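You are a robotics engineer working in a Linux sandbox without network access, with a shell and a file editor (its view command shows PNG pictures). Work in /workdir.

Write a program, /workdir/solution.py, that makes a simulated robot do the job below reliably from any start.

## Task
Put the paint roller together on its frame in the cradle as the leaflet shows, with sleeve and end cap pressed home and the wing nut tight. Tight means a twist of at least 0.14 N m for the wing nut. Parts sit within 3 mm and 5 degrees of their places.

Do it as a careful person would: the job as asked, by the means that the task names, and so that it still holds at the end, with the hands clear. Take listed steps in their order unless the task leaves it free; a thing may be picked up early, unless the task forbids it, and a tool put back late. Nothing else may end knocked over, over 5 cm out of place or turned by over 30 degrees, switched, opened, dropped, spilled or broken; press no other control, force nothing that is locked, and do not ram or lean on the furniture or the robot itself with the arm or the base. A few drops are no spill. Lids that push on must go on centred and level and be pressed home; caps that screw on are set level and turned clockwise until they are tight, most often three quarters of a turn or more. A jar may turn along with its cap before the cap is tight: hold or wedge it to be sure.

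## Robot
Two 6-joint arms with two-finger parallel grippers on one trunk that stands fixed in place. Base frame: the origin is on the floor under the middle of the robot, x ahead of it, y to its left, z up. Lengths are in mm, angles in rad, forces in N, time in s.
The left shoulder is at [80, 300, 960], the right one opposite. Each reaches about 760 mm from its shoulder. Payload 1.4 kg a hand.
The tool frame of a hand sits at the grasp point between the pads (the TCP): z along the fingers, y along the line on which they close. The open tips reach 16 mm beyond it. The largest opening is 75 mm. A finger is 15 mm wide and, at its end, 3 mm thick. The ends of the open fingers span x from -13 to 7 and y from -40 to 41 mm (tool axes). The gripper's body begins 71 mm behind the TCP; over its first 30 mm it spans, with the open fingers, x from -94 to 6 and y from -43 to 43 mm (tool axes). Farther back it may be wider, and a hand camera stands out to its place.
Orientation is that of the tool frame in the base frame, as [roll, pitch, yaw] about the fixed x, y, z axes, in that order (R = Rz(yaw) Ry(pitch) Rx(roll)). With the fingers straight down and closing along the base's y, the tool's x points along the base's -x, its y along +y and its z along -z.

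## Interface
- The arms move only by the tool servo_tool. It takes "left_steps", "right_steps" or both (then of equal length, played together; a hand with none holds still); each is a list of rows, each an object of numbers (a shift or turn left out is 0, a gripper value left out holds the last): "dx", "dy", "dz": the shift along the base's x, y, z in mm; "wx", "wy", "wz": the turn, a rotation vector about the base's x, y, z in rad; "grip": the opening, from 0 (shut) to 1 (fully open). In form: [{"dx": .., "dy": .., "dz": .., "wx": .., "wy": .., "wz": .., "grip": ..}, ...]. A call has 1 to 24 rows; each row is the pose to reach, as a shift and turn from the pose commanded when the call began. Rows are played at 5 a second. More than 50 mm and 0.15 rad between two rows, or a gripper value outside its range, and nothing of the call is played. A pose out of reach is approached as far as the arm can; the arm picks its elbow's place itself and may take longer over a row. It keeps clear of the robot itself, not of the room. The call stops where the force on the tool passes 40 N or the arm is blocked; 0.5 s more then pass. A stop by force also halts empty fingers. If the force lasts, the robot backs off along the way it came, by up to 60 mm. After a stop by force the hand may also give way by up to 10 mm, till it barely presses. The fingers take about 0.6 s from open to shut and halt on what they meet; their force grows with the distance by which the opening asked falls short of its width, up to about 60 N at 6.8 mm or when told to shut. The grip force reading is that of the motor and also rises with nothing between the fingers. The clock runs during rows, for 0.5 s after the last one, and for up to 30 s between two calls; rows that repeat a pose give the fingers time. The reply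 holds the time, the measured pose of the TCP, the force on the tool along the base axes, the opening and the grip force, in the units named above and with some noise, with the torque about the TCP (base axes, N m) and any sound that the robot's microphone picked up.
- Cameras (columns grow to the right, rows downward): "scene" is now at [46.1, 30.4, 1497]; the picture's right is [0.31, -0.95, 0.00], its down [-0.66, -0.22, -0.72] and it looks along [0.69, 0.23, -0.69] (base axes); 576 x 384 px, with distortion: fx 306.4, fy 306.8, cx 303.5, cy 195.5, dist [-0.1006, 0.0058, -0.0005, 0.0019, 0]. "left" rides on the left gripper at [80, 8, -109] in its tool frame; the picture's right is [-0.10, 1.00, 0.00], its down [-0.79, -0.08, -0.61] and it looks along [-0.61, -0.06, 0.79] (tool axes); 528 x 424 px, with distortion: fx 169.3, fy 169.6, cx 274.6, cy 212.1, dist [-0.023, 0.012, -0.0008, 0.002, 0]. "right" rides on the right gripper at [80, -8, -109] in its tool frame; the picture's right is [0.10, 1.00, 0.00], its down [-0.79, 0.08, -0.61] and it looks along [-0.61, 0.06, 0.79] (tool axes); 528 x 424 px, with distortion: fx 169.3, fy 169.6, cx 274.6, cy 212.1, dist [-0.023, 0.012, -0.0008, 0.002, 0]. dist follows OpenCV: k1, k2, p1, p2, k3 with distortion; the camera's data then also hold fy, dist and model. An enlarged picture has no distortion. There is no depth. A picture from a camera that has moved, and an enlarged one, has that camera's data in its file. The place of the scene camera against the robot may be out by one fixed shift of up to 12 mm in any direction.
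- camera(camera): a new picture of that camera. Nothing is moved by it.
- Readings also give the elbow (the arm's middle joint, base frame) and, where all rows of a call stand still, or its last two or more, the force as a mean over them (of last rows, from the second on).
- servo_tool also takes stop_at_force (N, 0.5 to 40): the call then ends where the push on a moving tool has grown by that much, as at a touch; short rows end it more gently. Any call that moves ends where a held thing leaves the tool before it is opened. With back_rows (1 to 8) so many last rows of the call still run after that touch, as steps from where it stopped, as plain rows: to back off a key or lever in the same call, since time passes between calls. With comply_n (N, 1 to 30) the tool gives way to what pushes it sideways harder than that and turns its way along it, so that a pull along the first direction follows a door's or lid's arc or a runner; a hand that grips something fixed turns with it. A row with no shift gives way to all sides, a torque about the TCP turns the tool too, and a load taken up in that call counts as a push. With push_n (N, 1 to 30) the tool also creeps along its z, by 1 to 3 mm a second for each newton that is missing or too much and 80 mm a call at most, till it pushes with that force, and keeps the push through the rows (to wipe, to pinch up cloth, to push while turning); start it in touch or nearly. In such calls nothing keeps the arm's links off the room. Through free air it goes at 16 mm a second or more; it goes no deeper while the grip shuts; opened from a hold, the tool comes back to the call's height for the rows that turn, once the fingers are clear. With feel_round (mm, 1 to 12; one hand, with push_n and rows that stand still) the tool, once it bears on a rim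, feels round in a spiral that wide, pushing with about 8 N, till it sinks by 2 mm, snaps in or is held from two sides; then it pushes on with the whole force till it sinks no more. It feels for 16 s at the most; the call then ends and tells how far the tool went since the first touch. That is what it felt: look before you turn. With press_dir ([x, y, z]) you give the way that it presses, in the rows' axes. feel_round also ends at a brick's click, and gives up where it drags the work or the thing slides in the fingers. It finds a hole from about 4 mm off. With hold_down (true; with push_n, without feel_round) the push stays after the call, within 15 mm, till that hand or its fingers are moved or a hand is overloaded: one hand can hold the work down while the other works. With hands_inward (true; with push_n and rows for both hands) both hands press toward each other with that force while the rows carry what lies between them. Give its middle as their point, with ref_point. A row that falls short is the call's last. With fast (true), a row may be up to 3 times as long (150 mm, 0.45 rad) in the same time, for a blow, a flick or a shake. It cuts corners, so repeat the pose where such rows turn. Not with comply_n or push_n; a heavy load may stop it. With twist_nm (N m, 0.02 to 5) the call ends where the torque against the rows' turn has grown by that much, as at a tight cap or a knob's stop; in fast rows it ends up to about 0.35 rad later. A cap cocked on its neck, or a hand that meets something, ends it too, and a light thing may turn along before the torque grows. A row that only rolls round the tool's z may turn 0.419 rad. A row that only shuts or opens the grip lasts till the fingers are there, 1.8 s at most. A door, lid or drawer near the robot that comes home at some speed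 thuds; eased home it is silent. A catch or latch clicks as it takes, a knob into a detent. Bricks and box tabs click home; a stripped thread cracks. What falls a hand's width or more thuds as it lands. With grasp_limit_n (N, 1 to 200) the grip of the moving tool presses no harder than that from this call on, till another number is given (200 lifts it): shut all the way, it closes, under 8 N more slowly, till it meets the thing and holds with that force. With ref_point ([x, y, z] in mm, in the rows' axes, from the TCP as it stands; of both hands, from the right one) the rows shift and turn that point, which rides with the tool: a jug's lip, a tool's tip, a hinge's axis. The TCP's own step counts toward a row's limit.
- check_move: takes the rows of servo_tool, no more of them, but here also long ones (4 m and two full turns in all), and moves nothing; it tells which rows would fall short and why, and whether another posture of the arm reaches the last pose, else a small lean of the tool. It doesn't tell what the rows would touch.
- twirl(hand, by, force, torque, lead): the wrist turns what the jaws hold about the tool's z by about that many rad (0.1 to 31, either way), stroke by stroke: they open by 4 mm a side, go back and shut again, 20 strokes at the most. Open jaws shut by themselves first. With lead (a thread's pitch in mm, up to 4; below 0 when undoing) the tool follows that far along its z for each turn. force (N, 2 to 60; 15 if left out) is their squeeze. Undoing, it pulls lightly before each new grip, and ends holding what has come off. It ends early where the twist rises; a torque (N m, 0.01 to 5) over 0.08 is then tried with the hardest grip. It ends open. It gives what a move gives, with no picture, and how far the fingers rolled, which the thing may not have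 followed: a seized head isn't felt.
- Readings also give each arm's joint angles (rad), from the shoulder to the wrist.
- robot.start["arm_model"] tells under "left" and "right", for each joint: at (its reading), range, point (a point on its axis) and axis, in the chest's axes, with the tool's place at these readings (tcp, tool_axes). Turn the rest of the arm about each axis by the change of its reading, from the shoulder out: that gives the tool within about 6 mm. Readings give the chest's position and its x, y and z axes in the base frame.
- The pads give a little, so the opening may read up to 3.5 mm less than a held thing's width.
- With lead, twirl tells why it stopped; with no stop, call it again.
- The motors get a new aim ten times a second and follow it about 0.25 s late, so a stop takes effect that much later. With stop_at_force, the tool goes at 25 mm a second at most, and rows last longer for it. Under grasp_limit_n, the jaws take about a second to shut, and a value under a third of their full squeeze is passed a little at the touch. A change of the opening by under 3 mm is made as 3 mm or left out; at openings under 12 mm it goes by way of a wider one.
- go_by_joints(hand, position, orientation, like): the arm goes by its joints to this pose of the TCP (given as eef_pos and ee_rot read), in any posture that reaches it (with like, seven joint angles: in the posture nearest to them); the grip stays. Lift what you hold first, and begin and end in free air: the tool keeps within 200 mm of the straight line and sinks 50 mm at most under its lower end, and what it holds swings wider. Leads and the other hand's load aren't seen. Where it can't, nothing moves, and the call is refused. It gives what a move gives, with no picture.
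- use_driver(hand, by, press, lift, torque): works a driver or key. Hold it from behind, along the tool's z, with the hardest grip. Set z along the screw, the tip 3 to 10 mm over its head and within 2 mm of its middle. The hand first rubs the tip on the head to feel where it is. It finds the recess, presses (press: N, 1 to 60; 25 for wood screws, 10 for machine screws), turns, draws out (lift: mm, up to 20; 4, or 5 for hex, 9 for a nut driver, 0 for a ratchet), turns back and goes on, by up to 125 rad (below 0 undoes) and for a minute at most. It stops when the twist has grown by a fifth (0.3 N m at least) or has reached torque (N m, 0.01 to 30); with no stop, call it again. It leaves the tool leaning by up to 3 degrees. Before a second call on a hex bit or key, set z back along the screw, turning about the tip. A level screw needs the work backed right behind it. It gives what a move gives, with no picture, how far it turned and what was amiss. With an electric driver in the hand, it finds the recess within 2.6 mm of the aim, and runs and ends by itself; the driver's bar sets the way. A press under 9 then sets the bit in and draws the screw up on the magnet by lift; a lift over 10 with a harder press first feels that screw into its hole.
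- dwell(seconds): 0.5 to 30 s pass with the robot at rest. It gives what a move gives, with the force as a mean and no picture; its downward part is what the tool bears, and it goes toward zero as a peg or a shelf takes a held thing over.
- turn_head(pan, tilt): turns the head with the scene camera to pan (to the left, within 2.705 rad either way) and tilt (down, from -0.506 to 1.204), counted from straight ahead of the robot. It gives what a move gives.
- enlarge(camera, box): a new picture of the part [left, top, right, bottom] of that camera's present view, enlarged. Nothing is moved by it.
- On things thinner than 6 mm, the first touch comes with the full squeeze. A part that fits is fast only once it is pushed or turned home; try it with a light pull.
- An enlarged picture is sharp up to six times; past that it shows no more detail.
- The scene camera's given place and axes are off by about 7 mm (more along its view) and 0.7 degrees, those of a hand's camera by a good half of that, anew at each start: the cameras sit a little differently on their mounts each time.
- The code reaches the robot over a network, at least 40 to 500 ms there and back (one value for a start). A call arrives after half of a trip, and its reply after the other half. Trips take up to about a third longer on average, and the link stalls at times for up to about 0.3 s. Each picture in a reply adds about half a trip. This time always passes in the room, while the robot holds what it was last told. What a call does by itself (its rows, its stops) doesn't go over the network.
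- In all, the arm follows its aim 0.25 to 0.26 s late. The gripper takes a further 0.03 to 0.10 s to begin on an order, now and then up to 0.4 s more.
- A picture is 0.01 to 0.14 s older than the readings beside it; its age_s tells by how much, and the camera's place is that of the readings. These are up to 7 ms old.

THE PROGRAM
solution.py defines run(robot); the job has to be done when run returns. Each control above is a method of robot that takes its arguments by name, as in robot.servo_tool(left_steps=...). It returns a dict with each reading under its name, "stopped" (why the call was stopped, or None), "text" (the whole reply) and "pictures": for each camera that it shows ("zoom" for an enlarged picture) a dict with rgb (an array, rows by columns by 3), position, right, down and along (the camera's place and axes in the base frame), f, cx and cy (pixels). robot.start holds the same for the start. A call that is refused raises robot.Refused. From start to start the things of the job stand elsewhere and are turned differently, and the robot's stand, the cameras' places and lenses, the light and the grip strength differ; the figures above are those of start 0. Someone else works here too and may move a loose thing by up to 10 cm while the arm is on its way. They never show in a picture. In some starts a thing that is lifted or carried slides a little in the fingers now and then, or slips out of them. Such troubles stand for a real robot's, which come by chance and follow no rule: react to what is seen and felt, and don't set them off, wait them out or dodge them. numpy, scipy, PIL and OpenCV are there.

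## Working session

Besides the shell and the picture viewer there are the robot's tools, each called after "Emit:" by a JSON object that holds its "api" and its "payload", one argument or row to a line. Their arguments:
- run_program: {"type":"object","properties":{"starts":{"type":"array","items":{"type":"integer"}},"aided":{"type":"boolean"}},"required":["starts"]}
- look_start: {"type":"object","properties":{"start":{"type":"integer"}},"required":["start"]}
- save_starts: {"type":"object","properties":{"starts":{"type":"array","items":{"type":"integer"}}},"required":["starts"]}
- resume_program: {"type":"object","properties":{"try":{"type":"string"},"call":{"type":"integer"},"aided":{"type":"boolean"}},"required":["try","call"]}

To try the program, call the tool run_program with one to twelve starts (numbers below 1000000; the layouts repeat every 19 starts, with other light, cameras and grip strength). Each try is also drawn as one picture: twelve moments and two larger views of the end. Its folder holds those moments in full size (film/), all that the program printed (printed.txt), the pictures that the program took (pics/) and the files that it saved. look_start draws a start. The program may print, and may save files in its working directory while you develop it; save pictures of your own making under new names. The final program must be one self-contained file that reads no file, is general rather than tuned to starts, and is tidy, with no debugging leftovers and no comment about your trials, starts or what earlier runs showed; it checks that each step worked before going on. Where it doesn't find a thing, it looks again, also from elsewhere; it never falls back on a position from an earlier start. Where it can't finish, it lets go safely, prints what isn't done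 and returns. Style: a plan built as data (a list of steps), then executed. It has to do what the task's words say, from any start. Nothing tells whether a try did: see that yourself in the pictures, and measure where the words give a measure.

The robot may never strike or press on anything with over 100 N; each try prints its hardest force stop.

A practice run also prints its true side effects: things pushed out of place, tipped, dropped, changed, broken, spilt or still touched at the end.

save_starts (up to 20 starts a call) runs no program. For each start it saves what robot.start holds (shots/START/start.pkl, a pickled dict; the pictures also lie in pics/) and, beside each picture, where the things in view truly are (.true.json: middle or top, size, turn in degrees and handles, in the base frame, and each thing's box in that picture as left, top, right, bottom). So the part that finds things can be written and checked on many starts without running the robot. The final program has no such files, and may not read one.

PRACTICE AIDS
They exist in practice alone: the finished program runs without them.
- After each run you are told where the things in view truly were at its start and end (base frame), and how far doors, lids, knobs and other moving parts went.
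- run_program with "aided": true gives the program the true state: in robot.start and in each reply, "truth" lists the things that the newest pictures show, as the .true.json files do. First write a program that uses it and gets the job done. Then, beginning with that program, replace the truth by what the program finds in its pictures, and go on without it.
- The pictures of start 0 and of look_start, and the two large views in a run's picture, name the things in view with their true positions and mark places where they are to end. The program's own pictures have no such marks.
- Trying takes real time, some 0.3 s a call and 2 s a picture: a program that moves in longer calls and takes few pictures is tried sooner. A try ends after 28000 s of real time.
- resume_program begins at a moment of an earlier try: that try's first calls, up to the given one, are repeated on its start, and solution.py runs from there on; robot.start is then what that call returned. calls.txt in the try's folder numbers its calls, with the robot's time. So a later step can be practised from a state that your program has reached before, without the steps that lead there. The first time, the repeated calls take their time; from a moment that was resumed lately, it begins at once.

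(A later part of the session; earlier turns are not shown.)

```bash
cd /workdir && cat src/p5*.py src/p6*.py
```

```text
# ---------------------------------------------------------------------------------------- world

class World:
    """What is known of the things, cameras and arms: poses in a tree, with one covariance of all errors.

    An arm stands a little off its place.  Its joints have lasting offsets, sag under their load,
    and have a play that changes whenever they move.
    """

    NAMES = [hand + what for hand in HANDS for what in (" base", " offset", " sag", " play", "", " camera")]
    NAMES += ["scene camera", *SOLIDS, "stack"]
    OFFSET = np.array([25, 25, 30, 50, 35, 40]) * 1e-3
    SAG = np.array([0, 5, 7, 15, 15, 0]) * 1e-3
    PLAY = np.array([3.5, 1, 1, 1.5, 2, 2.5]) * 1e-3
    WANDER = 0.002

    def __init__(self, robot):
        self.robot, self.arms = robot, {hand: Arm(robot, hand) for hand in HANDS}
        self.blocks = {name: slice(6 * i, 6 * i + 6) for i, name in enumerate(self.NAMES)}
        self.cov = np.zeros((6 * len(self.NAMES),) * 2)
        self.values, self.parents, self.mounts, self.grasps, self.table = {}, {}, {}, {}, None
        self.lenses = {camera: Picture(camera, data) for camera, data in robot.start["pictures"].items()}
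        for hand, arm in self.arms.items():
            self.mounts[hand] = inv(arm.tool(arm.q)) @ self.lenses[hand].reported
            self.put(hand + " base", None, np.eye(4), [15] * 3 + [0.015] * 3, arm.base)
            self.put(hand, hand + " base", np.eye(4), [1.5] * 3 + [0.005] * 3)
            self.put(hand + " camera", hand, self.mounts[hand], [4] * 3 + [0.007] * 3)
            for what, spread in ((" offset", self.OFFSET), (" sag", self.SAG), (" play", self.PLAY)):
                self.values[hand + what] = np.zeros(6)
                self.loosen(hand + what, spread)
            # For all that, the fingertips are read to within some millimetres.
            J = self.between(None, hand)[1][:3]
            self.cov -= self.cov @ J.T @ np.linalg.solve(J @ self.cov @ J.T + 10 ** 2 * np.eye(3), J @ self.cov)

    def loosen(self, name, spread, axes=np.eye(4)):
        """Adds uncertainty, with the six spreads given along axes in the thing's own frame."""
        noise = adjoint(axes) * spread
        self.cov[self.blocks[name], self.blocks[name]] += noise @ noise.T

    def forget(self, name):
        self.cov[self.blocks[name]] = self.cov[:, self.blocks[name]] = 0
        self.values.pop(name, None)
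        self.parents.pop(name, None)

    def put(self, name, parent, T, spread, about=(0, 0, 0)):
        """Sets a thing at pose T in its parent's frame, with spreads along the parent's axes about a point."""
        self.forget(name)
        self.values[name], self.parents[name] = T, parent
        self.loosen(name, spread, pose(about, T[:3, :3].T))

    @contextlib.contextmanager
    def supposing(self):
        """Undoes whatever is put meanwhile."""
        before = self.cov.copy(), dict(self.values), dict(self.parents)
        yield
        self.cov, self.values, self.parents = before

    def children(self, parent):
        return [name for name in PARTS if name in self.parents and self.parents[name] == parent]

    def error(self, hand, q):
        """The true joint angles less those read, and the levers on which the joints sag."""
        levers = self.arms[hand].jacobian(q, -100 * Z)[2] / 150
        return self.values[hand + " offset"] + self.values[hand + " play"] + self.values[hand + " sag"] * levers, levers

    def chain(self, name):
        """A thing's pose in the base frame, and its twist there for each of the errors."""
        if name is None:
            return np.eye(4), np.zeros((6, len(self.cov)))
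        T, J = self.chain(self.parents[name])
        if name in HANDS:
            arm = self.arms[name]
            error, levers = self.error(name, arm.q)
            tool = arm.tool(arm.q + error)
            screws = adjoint(T) @ arm.jacobian(arm.q + error, inv(tool)[:3, 3])
            J[:, self.blocks[name + " offset"]] = J[:, self.blocks[name + " play"]] = screws
            J[:, self.blocks[name + " sag"]] = screws * levers
            T = T @ tool
        T = T @ self.values[name]
        J[:, self.blocks[name]] = adjoint(T)
        return T, J

    def joints(self, hand, T):
        """The joint readings at which the tool is truly at poses T (near one another, for the sag)."""
        q = self.arms[hand].solve(inv(self.values[hand + " base"]) @ T @ inv(self.values[hand]))
        return q - self.error(hand, np.nan_to_num(q.reshape(-1, 6)[-1]))[0]

    def place(self, name):
        return self.chain(name)[0]

    def between(self, viewer, name):
        """A thing's pose in another's frame, and its nudge for each of the errors."""
        (A, JA), (B, JB) = self.chain(viewer), self.chain(name)
        return inv(A) @ B, adjoint(inv(B)) @ (JB - JA)

    def age(self):
        """Lets the joints' errors change with how far the joints have moved."""
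        for hand, arm in self.arms.items():
            keep, block = np.exp(-arm.travel / 0.005), self.blocks[hand + " play"]
            self.values[hand + " play"] *= keep
            self.cov[block] *= keep[:, None]
            self.cov[:, block] *= keep
            self.loosen(hand + " play", self.PLAY * np.sqrt(1 - keep ** 2))
            self.loosen(hand + " offset", self.WANDER * np.sqrt(np.full(6, arm.travel.max())))
            arm.travel = np.zeros(6)

    def learn(self, viewer, name, seen, information, pull):
        """The filter's update, iterated, for a thing seen at a pose in the viewer's frame."""
        before, change = dict(self.values), np.zeros(len(self.cov))
        for _ in range(3):
            T, J = self.between(viewer, name)
            gain = self.cov @ J.T @ np.linalg.inv(np.eye(6) + information @ J @ self.cov @ J.T)
            change = gain @ (pull + information @ (J @ change - offset(seen, T)))
            for key, value in before.items():
                step = change[self.blocks[key]]
                self.values[key] = value @ nudge(step) if value.ndim == 2 else value + step
        self.cov -= gain @ information @ J @ self.cov
        self.cov = (self.cov + self.cov.T) / 2

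    def turn_head(self, pan, tilt):
        self.robot.turn_head(pan=pan, tilt=tilt)
        picture = self.shoot("scene")
        self.put("scene camera", None, picture.reported, [10] * 3 + [0.012] * 3)
        return picture

    def shoot(self, camera, points=None, margin=12):
        """A new picture: the camera's whole view, or enlarged round some points."""
        if points is None:
            data = self.robot.camera(camera=camera)["pictures"][camera]
        else:
            lens = self.lenses[camera]
            pixels = lens.project(apply(inv(self.place(camera + " camera")), points))
            low, high = pixels.min(0) - margin, pixels.max(0) + margin
            half = np.clip(np.max((high - low) / lens.size), 1 / 6, 0.8) * lens.size / 2
            middle = np.clip((low + high) / 2, half, lens.size - half)
            corners = np.r_[middle - half, middle + half].round().astype(int).tolist()
            data = self.robot.enlarge(camera=camera, box=corners)["pictures"]["zoom"]
        picture = Picture(camera, data)
        if camera in HANDS:
            self.arms[camera].arrive(picture.reported @ inv(self.mounts[camera]))
        self.age()
        return picture

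    def seated(self):
        """The round parts that are at their places on the axle."""
        return [name for name in self.children("axle")
                if abs(self.values[name][2, 3] - PARTS[name].seat) < 2 and not PARTS[name].winged]

    def solid(self, name):
        if name == "stack":
            return assembly(*self.seated())
        return gripper(round(self.arms[name].width, 1)) if name in HANDS else SOLIDS[name]

    def limbs(self, hand, q):
        """The solids of an arm with their true poses at joint readings q, the fingers last."""
        arm = self.arms[hand]
        links = [self.values[hand + " base"] @ link for link in arm.links(q + self.error(hand, arm.q)[0])]
        links[-1] = links[-1] @ self.values[hand]
        return [(solid, links[i]) for i, solid in LIMBS.items()] + [(self.solid(hand), links[-1])]

    def screens(self, camera, name=None):
        """The solids that may hide a thing from a camera, each with its pose there and a margin."""
        own = ["axle", *self.seated()] if name == "stack" else [name]
        found = [(SOLIDS[other], self.place(other), 0.7) for other in SOLIDS if other in self.values and other not in own]
        for hand, arm in self.arms.items():
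            *limbs, (fingers, T) = self.limbs(hand, arm.q)
            found += [(BLIND, T, 0)] + [(*limb, 0) for limb in limbs if hand != camera]
            found += [(fingers, T, 0.5 if hand == camera else 2)] * (hand != name)
        back = inv(self.place(camera + " camera"))
        return [(solid, back @ T, margin) for solid, T, margin in found]

    def match(self, picture, name, guesses):
        """The best fit of a thing in a picture, from among guesses of its place as put() takes them."""
        others, trials = self.screens(picture.camera, name), []
        for guess in guesses:
            if guess:
                self.put(name, *guess)
            T, J = self.between(picture.camera + " camera", name)
            cov, outline = J @ self.cov @ J.T, Outline(picture, self.solid(name), T, others, most=100)
            if len(outline) >= 15:
                trials += [(score, first, guess, T, cov) for score, first in outline.search(cov)]
        best = None
        for _, first, guess, T, cov in sorted(trials, key=lambda trial: -trial[0])[:3 + len(guesses) // 8]:
            fit = Fit(picture, self.solid(name), T, cov, others, first)
            fit.name, fit.guess = name, guess
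            best = fit if best is None or fit.merit > best.merit else best
        return best

    def accept(self, fit):
        if fit.guess:
            self.put(fit.name, *fit.guess)
        self.learn(fit.outline.picture.camera + " camera", fit.name, fit.outline.T, fit.information, fit.pull)

    def see(self, picture, name, guesses=(None,), least=0.45):
        """Fits a thing in a picture and learns from it.  Tells whether it is there; None if it can't be in view."""
        with self.supposing():
            fit = self.match(picture, name, guesses)
        if fit is None or fit.merit == -np.inf:
            return None
        if fit.merit >= least:
            self.accept(fit)
        return bool(fit.merit >= least)

    def look(self, camera, name, **options):
        """Takes an enlarged picture of a thing and fits it there."""
        return self.see(self.shoot(camera, apply(self.place(name), self.solid(name).corners)), name, **options)


# --------------------------------------------------------------------------------------- survey

ON_TABLE = [0.3, 0.003, 0.003]      # spreads of the height and the lean of a thing that rests on the table


def blobs(mask, weights=1):
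    """The pixels of each patch of a mask, the stoutest first."""
    labels = cv2.connectedComponents(mask.astype(np.uint8))[1]
    depth = weights * cv2.distanceTransform(mask.astype(np.uint8), cv2.DIST_L2, 3)
    bulk = np.bincount(labels.ravel(), depth.ravel() ** 3) / np.bincount(labels.ravel()) ** 0.5
    return [np.argwhere(labels == i)[:, ::-1] for i in 1 + np.argsort(-bulk[1:])[:10]]


def opened(mask, size=5):
    """A mask without its thin streaks and with its cracks filled."""
    disc = cv2.getStructuringElement(cv2.MORPH_ELLIPSE, (size, size))
    return cv2.morphologyEx(cv2.morphologyEx(mask.astype(np.uint8), cv2.MORPH_OPEN, disc), cv2.MORPH_CLOSE, disc)


def cast(world, picture, pixels, height):
    """Where the rays through some pixels meet a level plane."""
    K = np.array([[picture.f[0], 0, picture.c[0]], [0, picture.f[1], picture.c[1]], Z])
    flat = cv2.undistortPoints(np.array(pixels, float).reshape(-1, 1, 2), K, picture.dist)[:, 0]
    T = world.place(picture.camera + " camera")
    rays = np.c_[flat, np.ones(len(flat))] @ T[:3, :3].T
    return T[:3, 3] + rays * (height - T[2, 3]) / np.minimum(rays[:, 2:], -0.05)


def shadow(picture, T, pieces, margin=0):
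    """The mask of the pixels that convex pieces at pose T (camera axes) cover."""
    mask = np.zeros(picture.size[::-1], np.uint8)
    for piece in pieces:
        points = apply(T, piece)
        if points[:, 2].max() > 0:
            hull = cv2.convexHull(picture.project(points).round().astype(np.int32))
            cv2.fillConvexPoly(mask, hull, 1)
    return cv2.dilate(mask, np.ones((2 * margin + 1,) * 2, np.uint8)) > 0


def find_cradle(world, picture):
    """Fits the cradle, which the frame's red handle gives away, and the axle."""
    red, green, blue = picture.smooth.transpose(2, 0, 1)
    middle = HANDLE.mean(0)
    for blob in blobs(red > 1.9 * np.maximum(green, blue) + 10)[:4]:
        points = cast(world, picture, blob, TABLE + middle[2])
        centre = points.mean(0)
        along = np.linalg.eigh(np.cov(points[:, :2].T) + np.eye(2))[1][:, 1]
        places = [pose(centre, rot(Z * np.arctan2(-way * along[0], way * along[1]))) @ pose(-middle) for way in (1, -1)]
        guesses = [(None, T, [12, 12, 0, 0, 0, 0.08], middle) for T in places]
        zoom = world.shoot("scene", np.vstack([apply(T, SOLIDS["cradle"].corners) for T in places]))
        if world.see(zoom, "cradle", guesses):
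            world.put("axle", "cradle", np.eye(4), [0.5, 0.5, 0.2, 0.008, 0.008, 0], Z * COLLAR)
            zoom = world.shoot("scene", apply(world.place("axle"), np.vstack([SOLIDS["cradle"].corners, Z * AXLE_TOP])))
            return world.see(zoom, "cradle") and world.see(zoom, "axle")
    return False


def tint(colours):
    logs = np.log(colours + 8)
    return logs - logs.mean(-1, keepdims=True)


def find_table(world, picture):
    """The table's extent, from the patch that is as blue as the top round the cradle."""
    ring = apply(world.place("cradle"), lathe((130, 0), (170, 0)) - Y * 80)
    pixels = picture.project(apply(inv(world.place("scene camera")), ring))
    top = np.percentile(tint(picture.colours(pixels[None])) @ (Z - X), 75)
    points = cast(world, picture, blobs(opened(tint(picture.smooth) @ (Z - X) > top - 0.12))[0], TABLE)
    world.table = np.percentile(points[:, :2], [0.1, 99.9], axis=0)


def find_leaflet(world, picture):
    """Fits the leaflet's board, which stands somewhere behind the cradle."""
    xs = np.arange(world.place("cradle")[0, 3] + 60, world.table[1, 0] - 100, 50)
    ys = np.arange(world.table[0, 1] + 210, world.table[1, 1] - 190, 50)
    return world.see(picture, "leaflet", [(None, pose((x, y, TABLE)), [22, 22, 0, 0, 0.01, 0.12]) for x in xs for y in ys])


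def oddities(world, picture, dismissed):
    """The patches of a picture that are on the table and aren't its top or anything known."""
    back = inv(world.place(picture.camera + " camera"))
    top = box(*(world.table + [[8], [-8]]).T, [TABLE])
    free = shadow(picture, back, [np.linspace(top[:2], top[2:], 9).reshape(-1, 3)])
    for solid, T, _ in world.screens(picture.camera):
        free &= ~shadow(picture, T, solid.pieces, 2 if solid in SOLIDS.values() else 10)
    if not free.any():
        return []
    plain = np.where(free[..., None], picture.rgb, np.median(picture.rgb[free], axis=0)).astype(np.uint8)
    ground = cv2.medianBlur(plain, 61).astype(np.float32)
    lighter = np.log((picture.smooth.sum(2) + 24) / (ground.sum(2) + 24))
    tinted = np.linalg.norm(tint(picture.smooth) - tint(ground), axis=2)
    odd = tinted + 0.4 * np.maximum(lighter, -lighter - 0.3) > 0.13
    chipped = (tinted > 0.24) & (tinted < 0.6) & (lighter > 0)      # where the top's paint is off
    for points in dismissed:
        free &= ~shadow(picture, back, [points], 2)
    return blobs(opened(odd & free), 1 - 0.7 * chipped)


def resting(name, where, spread):
    """Guesses of how a part rests on the table, with its middle on the ray that where(height) follows."""
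    part, guesses = PARTS[name], []
    for T, period in part.rests():
        middle = apply(T, Z * part.height / 2)
        spot = where(TABLE + middle[2]) - middle
        for yaw in np.arange(0, period, np.pi / 8) if period else [0]:
            guesses.append((None, pose(spot, rot(Z * yaw)) @ T, [spread, spread, *ON_TABLE, 0.15 * (period > 0)],
                            Z * part.height / 2))
    return guesses


def identify(world, picture, blob, names):
    """Takes a close look at a patch, and keeps the one of these parts that fits it best."""
    def where(height):
        return cast(world, picture, blob.mean(0), height)[0]

    points = cast(world, picture, blob, TABLE)
    size = norm(np.ptp(points, axis=0))
    zoom = world.shoot(picture.camera, where(TABLE + 15) + box(*[(-45, 45)] * 2, [0]))
    fits = []
    for name in names:
        if size < 3.5 * norm(np.ptp(SOLIDS[name].corners, axis=0)):
            fit = world.match(zoom, name, resting(name, where, 4 + 0.06 * size))
            world.forget(name)
            if fit is not None and fit.merit > 0.6 - 0.15 * PARTS[name].winged and fit.colour() in PARTS[name].colours:
                fits.append(fit)
    if fits:
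        world.accept(max(fits, key=lambda fit: fit.merit))
    return bool(fits)


def find_parts(world, picture, names, patience=10):
    """Searches a picture of the table for those of these parts whose place isn't known."""
    dismissed = []
    while len(dismissed) < patience and (missing := [name for name in names if name not in world.values]):
        patches = oddities(world, picture, dismissed)
        if not patches:
            break
        if not identify(world, picture, patches[0], missing):
            dismissed.append(cast(world, picture, patches[0], TABLE))
    return all(name in world.values for name in names)
```

```bash
cd /workdir && cat src/p7*.py
```

```text
# ------------------------------------------------------------------------------------- planning

HOVER = 60.0                                    # the straight way down to a grasp and up from it
TILTS = np.arange(-150, 151, 5) * DEG           # of the fingers against a part's axis
SPAN = PARTS[NUT].holds[0].opening               # of the fingers while they swing round the wing nut
TIP = np.array([6.3, 0, 16])                    # between the fingertips' corners, lowest when the tool leans
TRUNK = Solid(box((-150, 130), (-380, 380), (0, 900)), spacing=500)


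def other(hand):
    return HANDS[1 - HANDS.index(hand)]


def lifted(T, heights):
    """Pose T raised by each of some heights."""
    return np.array([pose(Z * height) @ T for height in heights])


def clearance(world, hand, qs, width=None, ignore=()):
    """For each row of joint readings, how far the arm and what it holds are from everything else.

    The fingertips may come 5 mm nearer to the table.  Its left and far edges count as walls, and
    its right edge as the start of higher furniture with tall things at the back.
    """
    (front, right), (back, left) = world.table
    *limbs, (fingers, tool) = world.limbs(hand, np.array(qs))
    carried = [(SOLIDS[name], tool @ world.values[name], 12) for name in world.children(hand) if name not in ignore]
    body = [(fingers if width is None else gripper(width), tool, 8), (*limbs[-1], 15), *carried]
    body += [(*limb, 40) for limb in limbs[:-1]]
    clouds = [solid.dots(spacing) @ T[:, :3, :3].transpose(0, 2, 1) + T[:, None, :3, 3] for solid, T, spacing in body]
    points = np.concatenate(clouds, axis=1)
    x, y, z = np.moveaxis(points, -1, 0)
    gaps = np.min([z - TABLE + 5 * (np.arange(z.shape[1]) < clouds[0].shape[1]), left - y, back - x,
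                   np.maximum(np.maximum(y - right, front - 30 - x), z - TABLE - 180),
                   np.maximum(y - right, front + 280 - x)], axis=0)
    things = [(SOLIDS[name], world.place(name)) for name in SOLIDS
              if name in world.values and name not in ignore and world.parents[name] != hand]
    things += [] if other(hand) in ignore else world.limbs(other(hand), world.arms[other(hand)].q)
    for solid, T in things + [(TRUNK, np.eye(4))]:
        corners = apply(T, solid.corners)
        (x0, y0, z0), (x1, y1, z1) = corners.min(0) - 60, corners.max(0) + 60
        near = (x > x0) & (x < x1) & (y > y0) & (y < y1) & (z > z0) & (z < z1)
        gaps[near] = np.minimum(gaps[near], solid.gap(apply(inv(T), points[near])))
    return np.minimum(gaps.min(1), 60)


def route(world, hand, goal, width=None):
    """Joint readings that lead clear of everything to a goal, by way of a point above if need be."""
    arm, rng = world.arms[hand], np.random.default_rng(0)
    width = max(arm.width, width or 0)
    ends = np.array([arm.q, goal])
    slack = clearance(world, hand, ends, round(width, 1)) - 2

    def clear(path):
        path = np.vstack([np.linspace(a, b, 3 + int(3 * n)) for a, b, n in zip(path, path[1:], arm.stride(path))])
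        way = np.r_[0, np.cumsum(arm.stride(path))]
        need = np.minimum(np.minimum(slack[0] + 8 * way, slack[1] + 8 * (way[-1] - way)), 25)
        return all((clearance(world, hand, path[i::4], round(width, 1)) >= need[i::4]).all() for i in range(min(4, len(path))))

    if clear(ends):
        return ends[1:]
    vias = ends[0] + rng.uniform(0, 1, (1500, 2, 1)) * (ends[1] - ends[0]) + rng.normal(0, 0.3, (1500, 2, 6))
    vias[:1000, 1] = vias[:1000, 0]
    vias = vias[arm.leeway(vias).min(1) > 0.05]
    paths = [np.vstack([ends[0], via, ends[1]]) for via in vias]
    paths.sort(key=lambda path: arm.stride(path).sum() + 3 * np.abs(np.diff(path, axis=0)).sum())
    for path in paths[:400]:
        if clearance(world, hand, path[1:3], round(width, 1)).min() > 25 and clear(path):
            return path[1:]
    raise Trouble(f"there is no clear way for the {hand} arm")


@dataclass(frozen=True)
class Grasp:
    """A way to hold a part: the hand, the hold, and the fingers' tilt about the line on which they close."""

    hand: str
    hold: Hold
    tilt: float

    def tool(self):
        """The tool's pose in the part's frame."""
        hold = self.hold
        pads = pose((0, hold.side, hold.station), rot(X * hold.roll) @ lean(0, self.tilt))
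        return pads @ pose((0.45 * hold.depth - 2.85, 0, hold.depth - 16))

    @property
    def before(self):
        """The tool's pose in the part's frame, before the fingers come in along its axis."""
        return pose(Z * self.hold.entry) @ self.tool


def alike(name, T):
    """The poses in which a part is the same as at pose T."""
    part = PARTS[name]
    spun = T @ hinge(2, np.arange(0, 360, 180 if part.winged else 10) * DEG)
    return np.concatenate([spun, spun @ pose(Z * part.height) @ FLIP]) if part.reversible else spun


def reaches(world, name, T):
    """For each grasp that gets at a part resting at pose T: its merit, and the part's pose to take it at."""
    found, places = {}, alike(name, T)
    for (hand, arm), hold in itertools.product(world.arms.items(), PARTS[name].holds):
        options = [Grasp(hand, hold, tilt) for tilt in TILTS if abs(tilt) < 61 * DEG or not hold.side]
        tools = places[:, None] @ np.array([grasp.tool for grasp in options])
        outside = places[:, None] @ np.array([grasp.before for grasp in options])
        qs = np.array([world.joints(hand, tools)]
                      + [world.joints(hand, pose(Z * height) @ outside) for height in HOVER * np.array([0.1, 0.3, 0.65, 1])])
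        leeway = np.minimum(arm.leeway(qs).min(0), arm.leeway(world.joints(hand, pose(Z * HOVER) @ tools)))
        floor = np.vstack([PALM.corners, gripper(hold.opening).corners + Z * -3])
        leeway[(tools[..., 2, :3] @ floor.T).min(-1) + tools[..., 2, 3] < TABLE + 2] = -1
        i, j = np.nonzero(leeway > 0.04)
        for first in range(0, len(i), 200):
            a, b = i[first:first + 200], j[first:first + 200]
            gaps = np.full(len(a), np.inf)
            for q in qs:
                if len(a):
                    gaps = np.minimum(gaps, clearance(world, hand, q[a, b], hold.opening, (name, other(hand))))
                    a, b, gaps = a[gaps > 3], b[gaps > 3], gaps[gaps > 3]
            merits = np.minimum(leeway[a, b], 0.2) + np.minimum(gaps, 14) / 40 - 0.03 * np.abs(qs[0, a, b, 4:]).sum(1)
            merits -= 0.3 * np.abs(tools[a, b, 2, 1]) * (not hold.side) + 0.2 * (not hold.plain)
            for place, k, merit in zip(places[a], b, merits):
                if merit > found.get(options[k], (-np.inf,))[0]:
                    found[options[k]] = merit, place
    return found


def mounting(world, name, grasp):
    """How a grasp puts a part on the axle: the merit, the heading, and the lowest height that the hand can go to."""
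    if not grasp.hold.plain or not 20 * DEG < grasp.tilt < 120 * DEG:
        return None
    part, arm = PARTS[name], world.arms[grasp.hand]
    headings = np.arange(-90, 91, 5) * DEG
    heights = np.r_[part.seat + np.array([0, 3, 7, 12, 18, 26, 36]), AXLE_TOP, AXLE_TOP + 30]
    qs = world.joints(grasp.hand, world.place("axle") @ hinge(2, headings)[:, None] @ lifted(grasp.tool, heights))
    leeway = arm.leeway(qs).min(1)
    merits = np.minimum(leeway, 0.2) - 0.1 * np.abs(qs[:, -1, 4:]).sum(1)
    best = None
    for i in sorted(np.flatnonzero(leeway > 0.05), key=lambda i: -merits[i])[:9:2]:
        gaps = clearance(world, grasp.hand, qs[i], part.width + 14, (name, *HANDS))
        free = np.minimum.accumulate(gaps[::-1])[::-1] > 2.5
        if free[:7].any():
            low = heights[np.argmax(free)]
            merit = merits[i] - 0.004 * (low - part.seat) - 0.05 * part.holds.index(grasp.hold)
            best = (merit, headings[i], low) if best is None or merit > best[0] else best
    return best


def poking(world, point, width, ignore):
    """The hand and the tool's pose that set the fingertips' lower corners on a point as steeply as may be."""
    options = list(itertools.product(np.arange(-90, 91, 5) * DEG, np.arange(20, 71, 2.5) * DEG))
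    tools = np.array([pose(point, lean(*option)) @ pose(-TIP) for option in options])
    found = []
    for hand, arm in world.arms.items():
        qs = world.joints(hand, tools)
        leeway = np.minimum(arm.leeway(qs), arm.leeway(world.joints(hand, pose(Z * 45) @ tools)))
        costs = np.array(options)[:, 1] + np.abs(qs[:, 4:]).sum(1) - 2 * np.minimum(leeway, 0.2)
        for i in sorted(np.flatnonzero(leeway > 0.06), key=lambda i: costs[i])[:20]:
            if clearance(world, hand, qs[[i]], width, (*ignore, *HANDS))[0] > 4:
                found.append((costs[i], hand, tools[i]))
    if not found:
        raise Trouble("no hand can get at the top of the axle")
    return min(found, key=lambda option: option[0])[1:]


def spanner(world, heading, tilt):
    """The tool's pose with the fingers on either side of the wing nut."""
    return world.place("axle") @ pose(Z * (world.values[NUT][2, 3] + 14), lean(heading, tilt)) @ pose(-4 * Z)


def swivel(world):
    """The hand and the tilt with which the fingers can swing widest round the wing nut, and the headings' range."""
    headings, found = np.arange(-130, 131, 5) * DEG, []
    for hand, tilt in itertools.product(HANDS, np.array([60, 70, 80, 90]) * DEG):
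        qs = world.joints(hand, np.array([spanner(world, heading, tilt) for heading in headings]))
        free = np.flatnonzero(world.arms[hand].leeway(qs) > 0.1)
        if len(free):
            free = free[clearance(world, hand, qs[free], SPAN, ("axle", *PARTS, *HANDS)) > 15]
        for span in np.split(headings[free], np.flatnonzero(np.diff(free) > 1) + 1):
            if len(span) > 20:
                spare = max(np.ptp(span) - 130 * DEG, 0) / 2
                found.append((np.ptp(span) - 2 * spare - 0.2 * tilt, hand, tilt, span[0] + spare, span[-1] - spare))
    if not found:
        raise Trouble(f"no hand has room to turn the {NUT}")
    return max(found)[1:]


def free_spots(world, name):
    """A few open places on the table before the cradle."""
    (front, right), (_, left) = world.table
    axle = world.place("axle")[:3, 3]
    spots = box(np.arange(front + 70, axle[0] - 80, 30), np.arange(right + 150, left - 150, 30), [TABLE + 10])
    gaps = np.min([SOLIDS[thing].gap(apply(inv(world.place(thing)), spots))
                   for thing in SOLIDS if thing in world.values and thing != name], axis=0)
    merits, found = np.minimum(gaps, 120) - 0.1 * np.abs(spots[:, 1]) - 0.3 * np.abs(spots[:, 0] - 460), []
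    while len(found) < 4 and merits.max() > -100:
        found.append(spots[np.argmax(merits)] - 10 * Z)
        merits[np.linalg.norm(spots - found[-1], axis=1) < 110] = -np.inf
    return found


def stagings(world, name):
    """Open places to set a part down, the best first: for each, what reaches() gives."""
    part = PARTS[name]
    for spot in free_spots(world, name):
        for rest, period in part.rests()[:2]:
            for yaw in np.arange(0, period, np.pi / 6) if period else [0]:
                puts = reaches(world, name, pose(spot, rot(Z * yaw)) @ rest)
                rolls = period and not part.winged
                yield {grasp: (merit - 0.15 * bool(rolls), place) for grasp, (merit, place) in puts.items()
                       if not grasp.hold.side or place[2, 2] > 0.9}


def choose(world, name, takes, aside=False):
    """The best of some grasps on a part, with a pose to set it down at for a better one if need be, or if it goes aside."""
    @functools.cache
    def fitness(grasp):
        way = mounting(world, name, grasp)
        return -np.inf if way is None else way[0]

    plans = [] if aside else [(merit + fitness(grasp), grasp, None) for grasp, (merit, _) in takes.items()]
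    enough = min(0.45, max([merit for merit, _ in takes.values()], default=-np.inf) + 0.1)
    places = stagings(world, name)
    while max([plan[0] for plan in plans], default=-np.inf) < enough and (puts := next(places, None)) is not None:
        onward = max([merit + fitness(grasp) for grasp, (merit, _) in puts.items()], default=-np.inf)
        for grasp in puts.keys() & takes.keys():
            merit = min(puts[grasp][0], takes[grasp][0]) + 0.15
            plans.append((min(merit, onward) - 0.05 if onward > -np.inf else merit - 1, grasp, puts[grasp][1]))
    merit, grasp, stage = max(plans, key=lambda plan: plan[0], default=(-np.inf, None, None))
    if merit == -np.inf:
        raise Trouble(f"no hand can get at the {name}")
    return grasp, stage


def vantages(world, hand, point, across=None, distances=(230, 300, 380)):
    """Joint readings from which a hand's camera has a free view of a point, best across a direction."""
    arm, eye = world.arms[hand], world.values[hand + " camera"][:3, 3]
    options = list(itertools.product(np.arange(-120, 121, 15) * DEG, np.array([15, 30, 45, 60, 75]) * DEG, distances))
    sights = np.array([lean(heading, np.pi / 2 - dip)[:, 2] for heading, dip, _ in options])
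    axes = np.array([lean(heading, 78 * DEG - dip) for heading, dip, _ in options])
    eyes = point - sights * np.array(options)[:, 2:]
    qs = world.joints(hand, np.array([pose(p - R @ eye, R) for p, R in zip(eyes, axes)]))
    merits = -np.array(options)[:, 2] / 600 - 0.1 * np.abs(qs[:, 4:]).sum(1) - 0.3 * np.array(options)[:, 1]
    merits -= 0 if across is None else 1.5 * (sights @ across) ** 2
    order = [i for i in np.argsort(-merits) if arm.leeway(qs[i]) > 0.08]
    screens = [(solid, inv(T)) for solid, T in world.limbs(other(hand), world.arms[other(hand)].q)[:-1]]
    screens += [(SOLIDS[name], inv(world.place(name))) for name in ("cradle", "leaflet") if name in world.values]
    return [qs[i] for i, gap in zip(order, clearance(world, hand, qs[order])) if gap > 45
            and not any(solid.hides(apply(T, eyes[i]), apply(T, [point]), 8 * (solid in LIMBS.values()))[0]
                        for solid, T in screens)]
```

```bash
cd /workdir && cat src/p8*.py src/p9*.py
```

```text
# --------------------------------------------------------------------------------------- moving

def travel(world, hand, goal, width=None):
    """Goes clear of everything to joint readings."""
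    if world.arms[hand].leeway(goal) < 0:
        raise Trouble(f"a place is out of the {hand} arm's reach")
    world.arms[hand].synchronise()
    world.arms[hand].follow(route(world, hand, goal, width), width=width)


def steer(world, hand, T, pace=0.25):
    """Moves the tool along a straight line to pose T."""
    arm, start = world.arms[hand], world.place(hand)
    step = offset(start, T)
    path = world.joints(hand, np.array([start @ nudge(share * step) for share in np.linspace(0, 1, 7)[1:]]))
    if arm.leeway(path).min() < -0.05:
        raise Trouble(f"a place is out of the {hand} arm's reach")
    arm.follow(path, pace)


def rise(world, hand, height, pace=0.4):
    steer(world, hand, pose(Z * height) @ world.place(hand), pace)


def nod(world, hand, height, pace=0.1):
    """Raises or lowers the tool by the shoulder alone, which keeps it on a truer line than all joints would."""
    arm = world.arms[hand]
    arm.follow([arm.q + np.eye(6)[1] * height / arm.jacobian(arm.q, 0 * Z)[2, 1]], pace, rest=2)


def home(arm):
    return arm.solve(pose((230, 1.07 * arm.base[1], 1010), lean(0, 20 * DEG)))


def park(world):
    """Takes the hands out of the scene camera's view of the table, the nearer one first."""
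    for hand in sorted(HANDS, key=lambda hand: world.place(hand)[0, 3]):
        arm = world.arms[hand]
        if norm(arm.q - home(arm)) > 0.1:
            travel(world, hand, home(arm))


def watch(world, hand, point, across=None, choice=0):
    """Brings a hand's camera to a view of a point; tells whether there is one."""
    views = vantages(world, hand, point, across)
    if len(views) > choice:
        travel(world, hand, views[choice], None if world.children(hand) else Arm.OPENING)
    return len(views) > choice


def approach(world, hand, T, width, point):
    """Takes a tool to pose T near the axle, and the other hand to watch a point from the side.

    Gives the cameras that have the work in view.
    """
    goal, helper = world.joints(hand, T), world.arms[other(hand)]
    if clearance(world, hand, [goal], width, ["axle", "cradle", *PARTS])[0] < 40:
        travel(world, other(hand), home(helper))
    travel(world, hand, goal, width)
    if not watch(world, other(hand), point, unit(T[:3, 2] * [1, 1, 0])):
        return [hand, "scene"]
    world.look(other(hand), "cradle")
    return [hand, other(hand)]


# --------------------------------------------------------------------------------------- seeing

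def corners(world, name):
    return apply(world.place(name), world.solid(name).corners)


def stack(world):
    return ["axle", *world.children("axle")]


def survey(world):
    """Confirms or finds anew each part that should be loose on the table."""
    park(world)
    loose = [name for name in PARTS if world.parents.get(name) is None]
    picture = world.shoot("scene", box(*world.table.T, [TABLE]), 0)
    for name in loose:
        if name in world.values and world.see(picture, name, least=0.5) is False and not world.look("scene", name):
            world.forget(name)
    return find_parts(world, picture, loose)


def see_held(world, picture, name):
    """Fits a part that is in a hand, where it may have slid."""
    hand, pads = world.parents[name], pose(R=world.values[name][:3, :3].T)
    about = inv(world.values[name])[:3, 3]
    pads[:3, 3] = about
    if picture.camera == hand:
        world.loosen(name, [0.3, 0.1, 0.3, 0.003, 0.006, 0.003], pads)
    found = world.see(picture, name)
    if found is False and picture.camera == hand:
        return world.see(picture, name, [(hand, world.values[name], [7, 1, 7, 0.06, 0.25, 0.06], about)])
    return found


def see_stack(world, picture, but=None):
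    """Fits the axle and the parts on it: first as a whole, which is hard to mistake, then one by one."""
    found = world.see(picture, "stack", [("axle", np.eye(4), [0.8, 0.8, 0.5, 0.008, 0.008, 0], 150 * Z)], 0.35)
    world.forget("stack")
    for thing in stack(world)[::-1] if found else ():
        if thing != but:
            world.see(picture, thing)
    return found


def look_at_work(world, cameras, name, low=AXLE_TOP - 45):
    """Looks at a part together with the axle and what is on it, from a height up."""
    for camera in cameras:
        points = np.vstack([corners(world, name), apply(world.place("axle"), box((-9, 9), (-9, 9), (low, low + 45)))])
        picture = world.shoot(camera, points)
        see_stack(world, picture)
        if world.parents[name] in HANDS and not see_held(world, picture, name) and camera == world.parents[name]:
            raise Trouble(f"the {name} isn't seen in the hand")


def jolt(world):
    """Allows for the frame's having shifted in the cradle under a touch, and the parts on their axle."""
    world.loosen("axle", [0.4, 0.8, 0.1, 0.008, 0.004, 0], pose(Z * 20))
    for name in world.children("axle"):
        T = world.values[name]
        centred = pose(Z * T[2, 3], swing(T[:3, 2], Z) @ T[:3, :3])
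        world.put(name, "axle", centred, [0.6, 0.6, 0.5, 0.012, 0.012, 0.1 * PARTS[name].winged])


def on_axle(world, name):
    """A part's pose against the axle: how far its lower face is off the axis, its height, and its lean."""
    T = world.between("axle", name)[0]
    return norm(T[:2, 3]), T[2, 3], angle(T[:3, 2], Z)


# ------------------------------------------------------------------------------------- handling

def pick(world, name, grasp, place):
    """Takes a part from the table and lifts it."""
    hand, arm, part = grasp.hand, world.arms[grasp.hand], PARTS[name]
    tool, tolerance = inv(world.place(name)) @ place @ grasp.tool, np.array([1.6, 1.6, 1.2, 0.025, 0.025, 0.05])

    def goal(height):
        return pose(Z * height) @ world.place(name) @ tool

    travel(world, hand, world.joints(hand, goal(HOVER)), opening(name))
    if not world.look(hand, name):
        raise Trouble(f"the {name} isn't where it was")
    steer(world, hand, goal(8))
    for _ in range(3):
        if world.look(hand, name) is False:
            rise(world, hand, HOVER)
            raise Trouble(f"the {name} has moved")
        if arm.miss(world.joints(hand, goal(0)), 11 * Z, tolerance) < 1.3:
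            break
        arm.settle(world.joints(hand, goal(0)), 11 * Z, tolerance)
    arm.grip(part.squeeze)
    if not part.width - 6 < arm.width < 2 * part.radius + 3:
        let_go(world, hand, opening(name), HOVER)
        raise Trouble(f"the fingers missed the {name}")
    world.put(name, hand, inv(grasp.tool), [2.5, 0.7, 2.5, 0.03, 0.06, 0.03], grasp.station * Z)
    rise(world, hand, HOVER)
    if not see_held(world, world.shoot(hand, corners(world, name)), name):
        raise Trouble(f"the {name} isn't seen in the hand")


def let_go(world, hand, width, height):
    """Opens the fingers and draws them up and away."""
    world.arms[hand].fingers(width, rows=3)
    rise(world, hand, height)


def set_down(world, name, hand, stage):
    """Puts a held part on the table at a pose, to be taken anew."""
    def goal(height):
        return pose(Z * height) @ stage @ inv(world.values[name])

    travel(world, hand, world.joints(hand, goal(HOVER)))
    world.look(hand, "cradle")
    if not see_held(world, world.shoot(hand, corners(world, name)), name):
        raise Trouble(f"the {name} isn't seen in the hand")
    steer(world, hand, goal(6))
    world.arms[hand].settle(world.joints(hand, goal(5)), 11 * Z, [5, 5, 3, 0.03, 0.03, 0.1])
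    nod(world, hand, -14)
    world.forget(name)
    let_go(world, hand, opening(name), HOVER)


def align(world, name, cameras, heading, height, tolerance):
    """Brings the middle of a held part's lower face to a height over the axle, looking after each move."""
    hand = world.parents[name]
    for _ in range(7):
        look_at_work(world, cameras, name, PARTS[name].mouth - 45)
        goal = world.joints(hand, world.place("axle") @ pose(Z * height, rot(Z * heading)) @ inv(world.values[name]))
        if world.arms[hand].miss(goal, world.values[name][:3, 3], tolerance) < 1.2:
            return
        world.arms[hand].settle(goal, world.values[name][:3, 3], tolerance)


def thread(world, name, grasp):
    """Brings a held part over the axle, starts it there, and lowers it as far as the hand can go."""
    hand, part = grasp.hand, PARTS[name]
    _, heading, low = mounting(world, name, grasp, part.width + 14)

    def goal(height):
        return world.place("axle") @ pose(Z * height, rot(Z * heading)) @ inv(world.values[name])

    cameras = approach(world, hand, goal(AXLE_TOP + 30), None, apply(world.place("axle"), Z * part.mouth))
    look_at_work(world, cameras, name, COLLAR)
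    tolerance = np.array([0.7, 0.7, 2, 0.017, 0.017, 0.08]) * (1 if part.mouth == AXLE_TOP else 1.5)
    steer(world, hand, goal(part.mouth + 8))
    for _ in range(4):
        align(world, name, cameras, heading, part.mouth + 4, tolerance)
        nod(world, hand, -20)
        jolt(world)
        look_at_work(world, cameras, name, part.mouth - 45)
        off, height, _ = on_axle(world, name)
        if off < 3 and height < part.mouth - (5 if part.mouth == AXLE_TOP and not part.winged else -1):
            break
        nod(world, hand, part.mouth + 5 - height)
    else:
        raise Trouble(f"the {name} doesn't go on")
    if part.mouth == AXLE_TOP and not part.winged:
        steer(world, hand, goal(max(low, part.seat + part.snug) + 1), 0.15)
    return cameras


def leave(world, name):
    """Lets go of a part on the axle and takes the hand up, clear of the axle."""
    hand, part = world.parents[name], PARTS[name]
    T = world.between("axle", name)[0]
    height = T[2, 3] if part.winged else part.seat + part.snug
    world.put(name, "axle", pose(Z * height, swing(T[:3, 2], Z) @ T[:3, :3]), [1, 1, 3, 0.02, 0.02, 0.2 * part.winged])
    let_go(world, hand, part.width + 14, TABLE + AXLE_TOP + 45 - world.place(hand)[2, 3])


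def measure(world, name, cameras):
    """Finds a part on the axle; gives its height above its seat, or None if it isn't seen there."""
    part, seen = PARTS[name], False
    guesses = [("axle", pose(Z * height, rot(Z * yaw)), [0.6, 0.6, 4, 0.02, 0.02, 0.15 * part.winged])
               for height in np.arange(part.seat, AXLE_TOP + 5, 10) for yaw in np.arange(0, 180 if part.winged else 1, 15) * DEG]
    span = box(*[(-part.radius, part.radius)] * 2, (part.seat - 25, max(part.seat + part.height + 10, AXLE_TOP)))
    jolt(world)
    for camera in cameras:
        picture = world.shoot(camera, apply(world.place("axle"), span))
        if see_stack(world, picture, name) is not False or not part.winged:
            seen = world.see(picture, name, [None] if seen else guesses, 0.5) or seen
    return on_axle(world, name)[1] - part.seat if seen else None


def touch(world, name, width):
    """Sets two fingertips, this far apart, lightly on top of a part on the axle; gives the hand and the cameras."""
    def top():
        return apply(world.place(name), Z * PARTS[name].height)

    def goal(height):
        return pose(top() + Z * height, T[:3, :3]) @ pose(-TIP)

    hand, T = poking(world, top(), width, [name])
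    arm, tolerance = world.arms[hand], np.array([1.2, 1.2, 2, 0.02, 0.02, 0.06])
    cameras = approach(world, hand, goal(45), width, top())
    look_at_work(world, cameras, name)
    steer(world, hand, goal(8))
    for _ in range(4):
        look_at_work(world, cameras, name)
        if arm.miss(world.joints(hand, goal(4)), TIP, tolerance) < 1.3:
            break
        arm.settle(world.joints(hand, goal(4)), TIP, tolerance)
    nod(world, hand, top()[2] - apply(world.place(hand), TIP)[2] - 6)
    return hand, cameras


def find_nut(world, hand):
    """Finds the wing nut on the axle; gives its height above its seat."""
    for camera in (hand, hand, "scene"):
        height = measure(world, NUT, [camera])
        if height is not None:
            return height
        world.loosen(hand + " offset", np.full(6, 0.005))
    raise Trouble(f"the {NUT} isn't seen on the axle")


def sweep(world, hand, tilt, heading):
    """Swings the fingers round the wing nut to a heading."""
    headings = np.linspace(yaw_of(world.between("axle", hand)[0]), heading, 10)[1:]
    path = world.joints(hand, np.array([spanner(world, heading, tilt) for heading in headings]))
    world.arms[hand].follow(path, 0.9)


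def stroke(world, hand, tilt, start, end, squeeze):
    """Grips the wing nut at a heading, turns the hand to another and lets go.  The squeeze limits the twist.

    Gives the twist at the end, how far the nut has turned, and its height above its seat.
    """
    arm, before, half = world.arms[hand], yaw_of(world.values[NUT]), (start - end) / 2
    sweep(world, hand, tilt, start)
    arm.settle(world.joints(hand, spanner(world, start, tilt)), 4 * Z, [4, 3, 4, 0.1, 0.1, 0.15], tries=4)
    arm.grip(squeeze)
    sweep(world, hand, tilt, end)
    twist = arm.twist
    arm.fingers(opening(NUT))
    height = find_nut(world, hand)
    return twist, half + wrap(before - yaw_of(world.values[NUT]) - half, np.pi), height


# ------------------------------------------------------------------------------------------ job

TIGHT = 0.3     # N m as read: the twist asked for, and the joints' friction with a margin


def get_ready(world):
    """Lifts the hands out of the way and finds the cradle, the table and the leaflet."""
    for arm in world.arms.values():
        T = arm.tool(arm.q)
        arm.follow([arm.solve(pose((*T[:2, 3], 1000), lean(0, 20 * DEG))), home(arm)])
        arm.synchronise()
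    for pan, tilt in ((0, 0.92), (0.15, 0.85), (-0.15, 1), (0.5, 0.8), (-0.5, 0.8)):
        picture = world.turn_head(pan, tilt)
        if find_cradle(world, picture):
            find_table(world, picture)
            if find_leaflet(world, picture):
                return
    raise Trouble("the cradle or the leaflet isn't seen")


def calibrate(world, hand):
    """Learns an arm's errors from how its camera sees its fingers and the cradle."""
    world.see(world.shoot(hand, apply(world.place(hand), box((0, 5), (-40, 40), (-25, 16)))), hand)
    seen = 0
    for across in (X, Y, unit(X + Y), unit(X - Y)):
        if seen < 2 and watch(world, hand, apply(world.place("cradle"), (0, -50, 110)), across):
            picture = world.shoot(hand, np.vstack([corners(world, "cradle"), corners(world, "axle")]), 25)
            seen += bool(world.see(picture, "cradle") and world.see(picture, "axle"))
    park(world)
    if not seen:
        raise Trouble(f"the {hand} camera doesn't see the cradle")


def mount(world, name):
    """Puts a part on the axle, after setting it down for a better hold where need be."""
    for _ in range(4):
        survey(world)
        if name not in world.values:
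            raise Trouble(f"the {name} isn't seen")
        grasp, place, stage = choose(world, name)
        pick(world, name, grasp, place)
        if stage is None:
            break
        set_down(world, name, grasp.hand, stage)
    else:
        raise Trouble(f"no hold on the {name} suits the axle")
    cameras = thread(world, name, grasp)
    leave(world, name)
    height = measure(world, name, cameras[1:] + ["scene"])
    if height is None or height > PARTS[name].snug + 3:
        raise Trouble(f"the {name} isn't down on the axle")


def press(world, name, width):
    """Presses a part home with two fingertips, this far apart, harder each time till it is seen to be down."""
    hand, cameras = touch(world, name, width)
    for force in (16, 22, 28, 34):
        world.arms[hand].push(-force * Z, TIP)
        height = measure(world, name, cameras[::-1])
        if height is None or height < 1:
            break
        nod(world, hand, TABLE + PARTS[name].seat + PARTS[name].height + height - apply(world.place(hand), TIP)[2] - 5)
    rise(world, hand, TABLE + AXLE_TOP + 45 - world.place(hand)[2, 3])
    height = measure(world, name, cameras)
    if height is None or height > 1.5:
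        raise Trouble(f"the {name} isn't home")


def tighten(world):
    """Runs the wing nut down by quarter turns, held by its tips and by its sides in turn, and makes it tight."""
    hand, tilt, low, high = swivel(world)
    middle = spanner(world, (low + high) / 2, tilt)
    travel(world, other(hand), home(world.arms[other(hand)]))
    travel(world, hand, world.joints(hand, pose(Z * 45) @ middle), opening(NUT))
    find_nut(world, hand)
    steer(world, hand, spanner(world, (low + high) / 2, tilt))
    down = False
    for _ in range(70):
        yaw = yaw_of(world.values[NUT])
        if down:
            # Fingers that close at a slant to the wings bear on them squarely, and can't slip off.
            starts = np.linspace(low + 25 * DEG, high, 30)
            slants = (yaw + 90 * DEG - starts) % np.pi
            best = np.argmin(np.abs(slants - 40 * DEG) + 0.2 * np.abs(starts - (low + high) / 2))
            start, squeeze = starts[best], 20 if slants[best] < 60 * DEG else 40
            end = start - np.clip(90 * DEG - slants[best], 10 * DEG, 25 * DEG)
        else:
            start, squeeze = high - (high - yaw) % (90 * DEG), 15
            end = max(high - (100 if abs(wrap(start - yaw, np.pi)) < 0.1 else 115) * DEG, low)
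        twist, turned, height = stroke(world, hand, tilt, start, end, squeeze)
        if down and twist > TIGHT and turned < 8 * DEG:
            rise(world, hand, 50)
            return
        down = height < 1.5 and (twist > TIGHT or turned < max(start - end - 35 * DEG, (start - end) / 2))
    raise Trouble(f"the {NUT} doesn't come tight")


PLAN = [
    (get_ready,),
    (calibrate, "left"),
    (calibrate, "right"),
    (mount, "hub"),
    (mount, "spacer tube"),
    (mount, "sleeve"),
    (press, "sleeve", 42),
    (mount, "end cap"),
    (press, "end cap", 24),
    (mount, "bush"),
    (mount, NUT),
    (tighten,),
]


def run(robot):
    execute(World(robot), PLAN)


def execute(world, plan):
    for step, *details in plan:
        for attempt in range(3):
            try:
                step(world, *details)
                break
            except Trouble as trouble:
                if "where it was" not in str(trouble) and "moved" not in str(trouble):
                    raise
```

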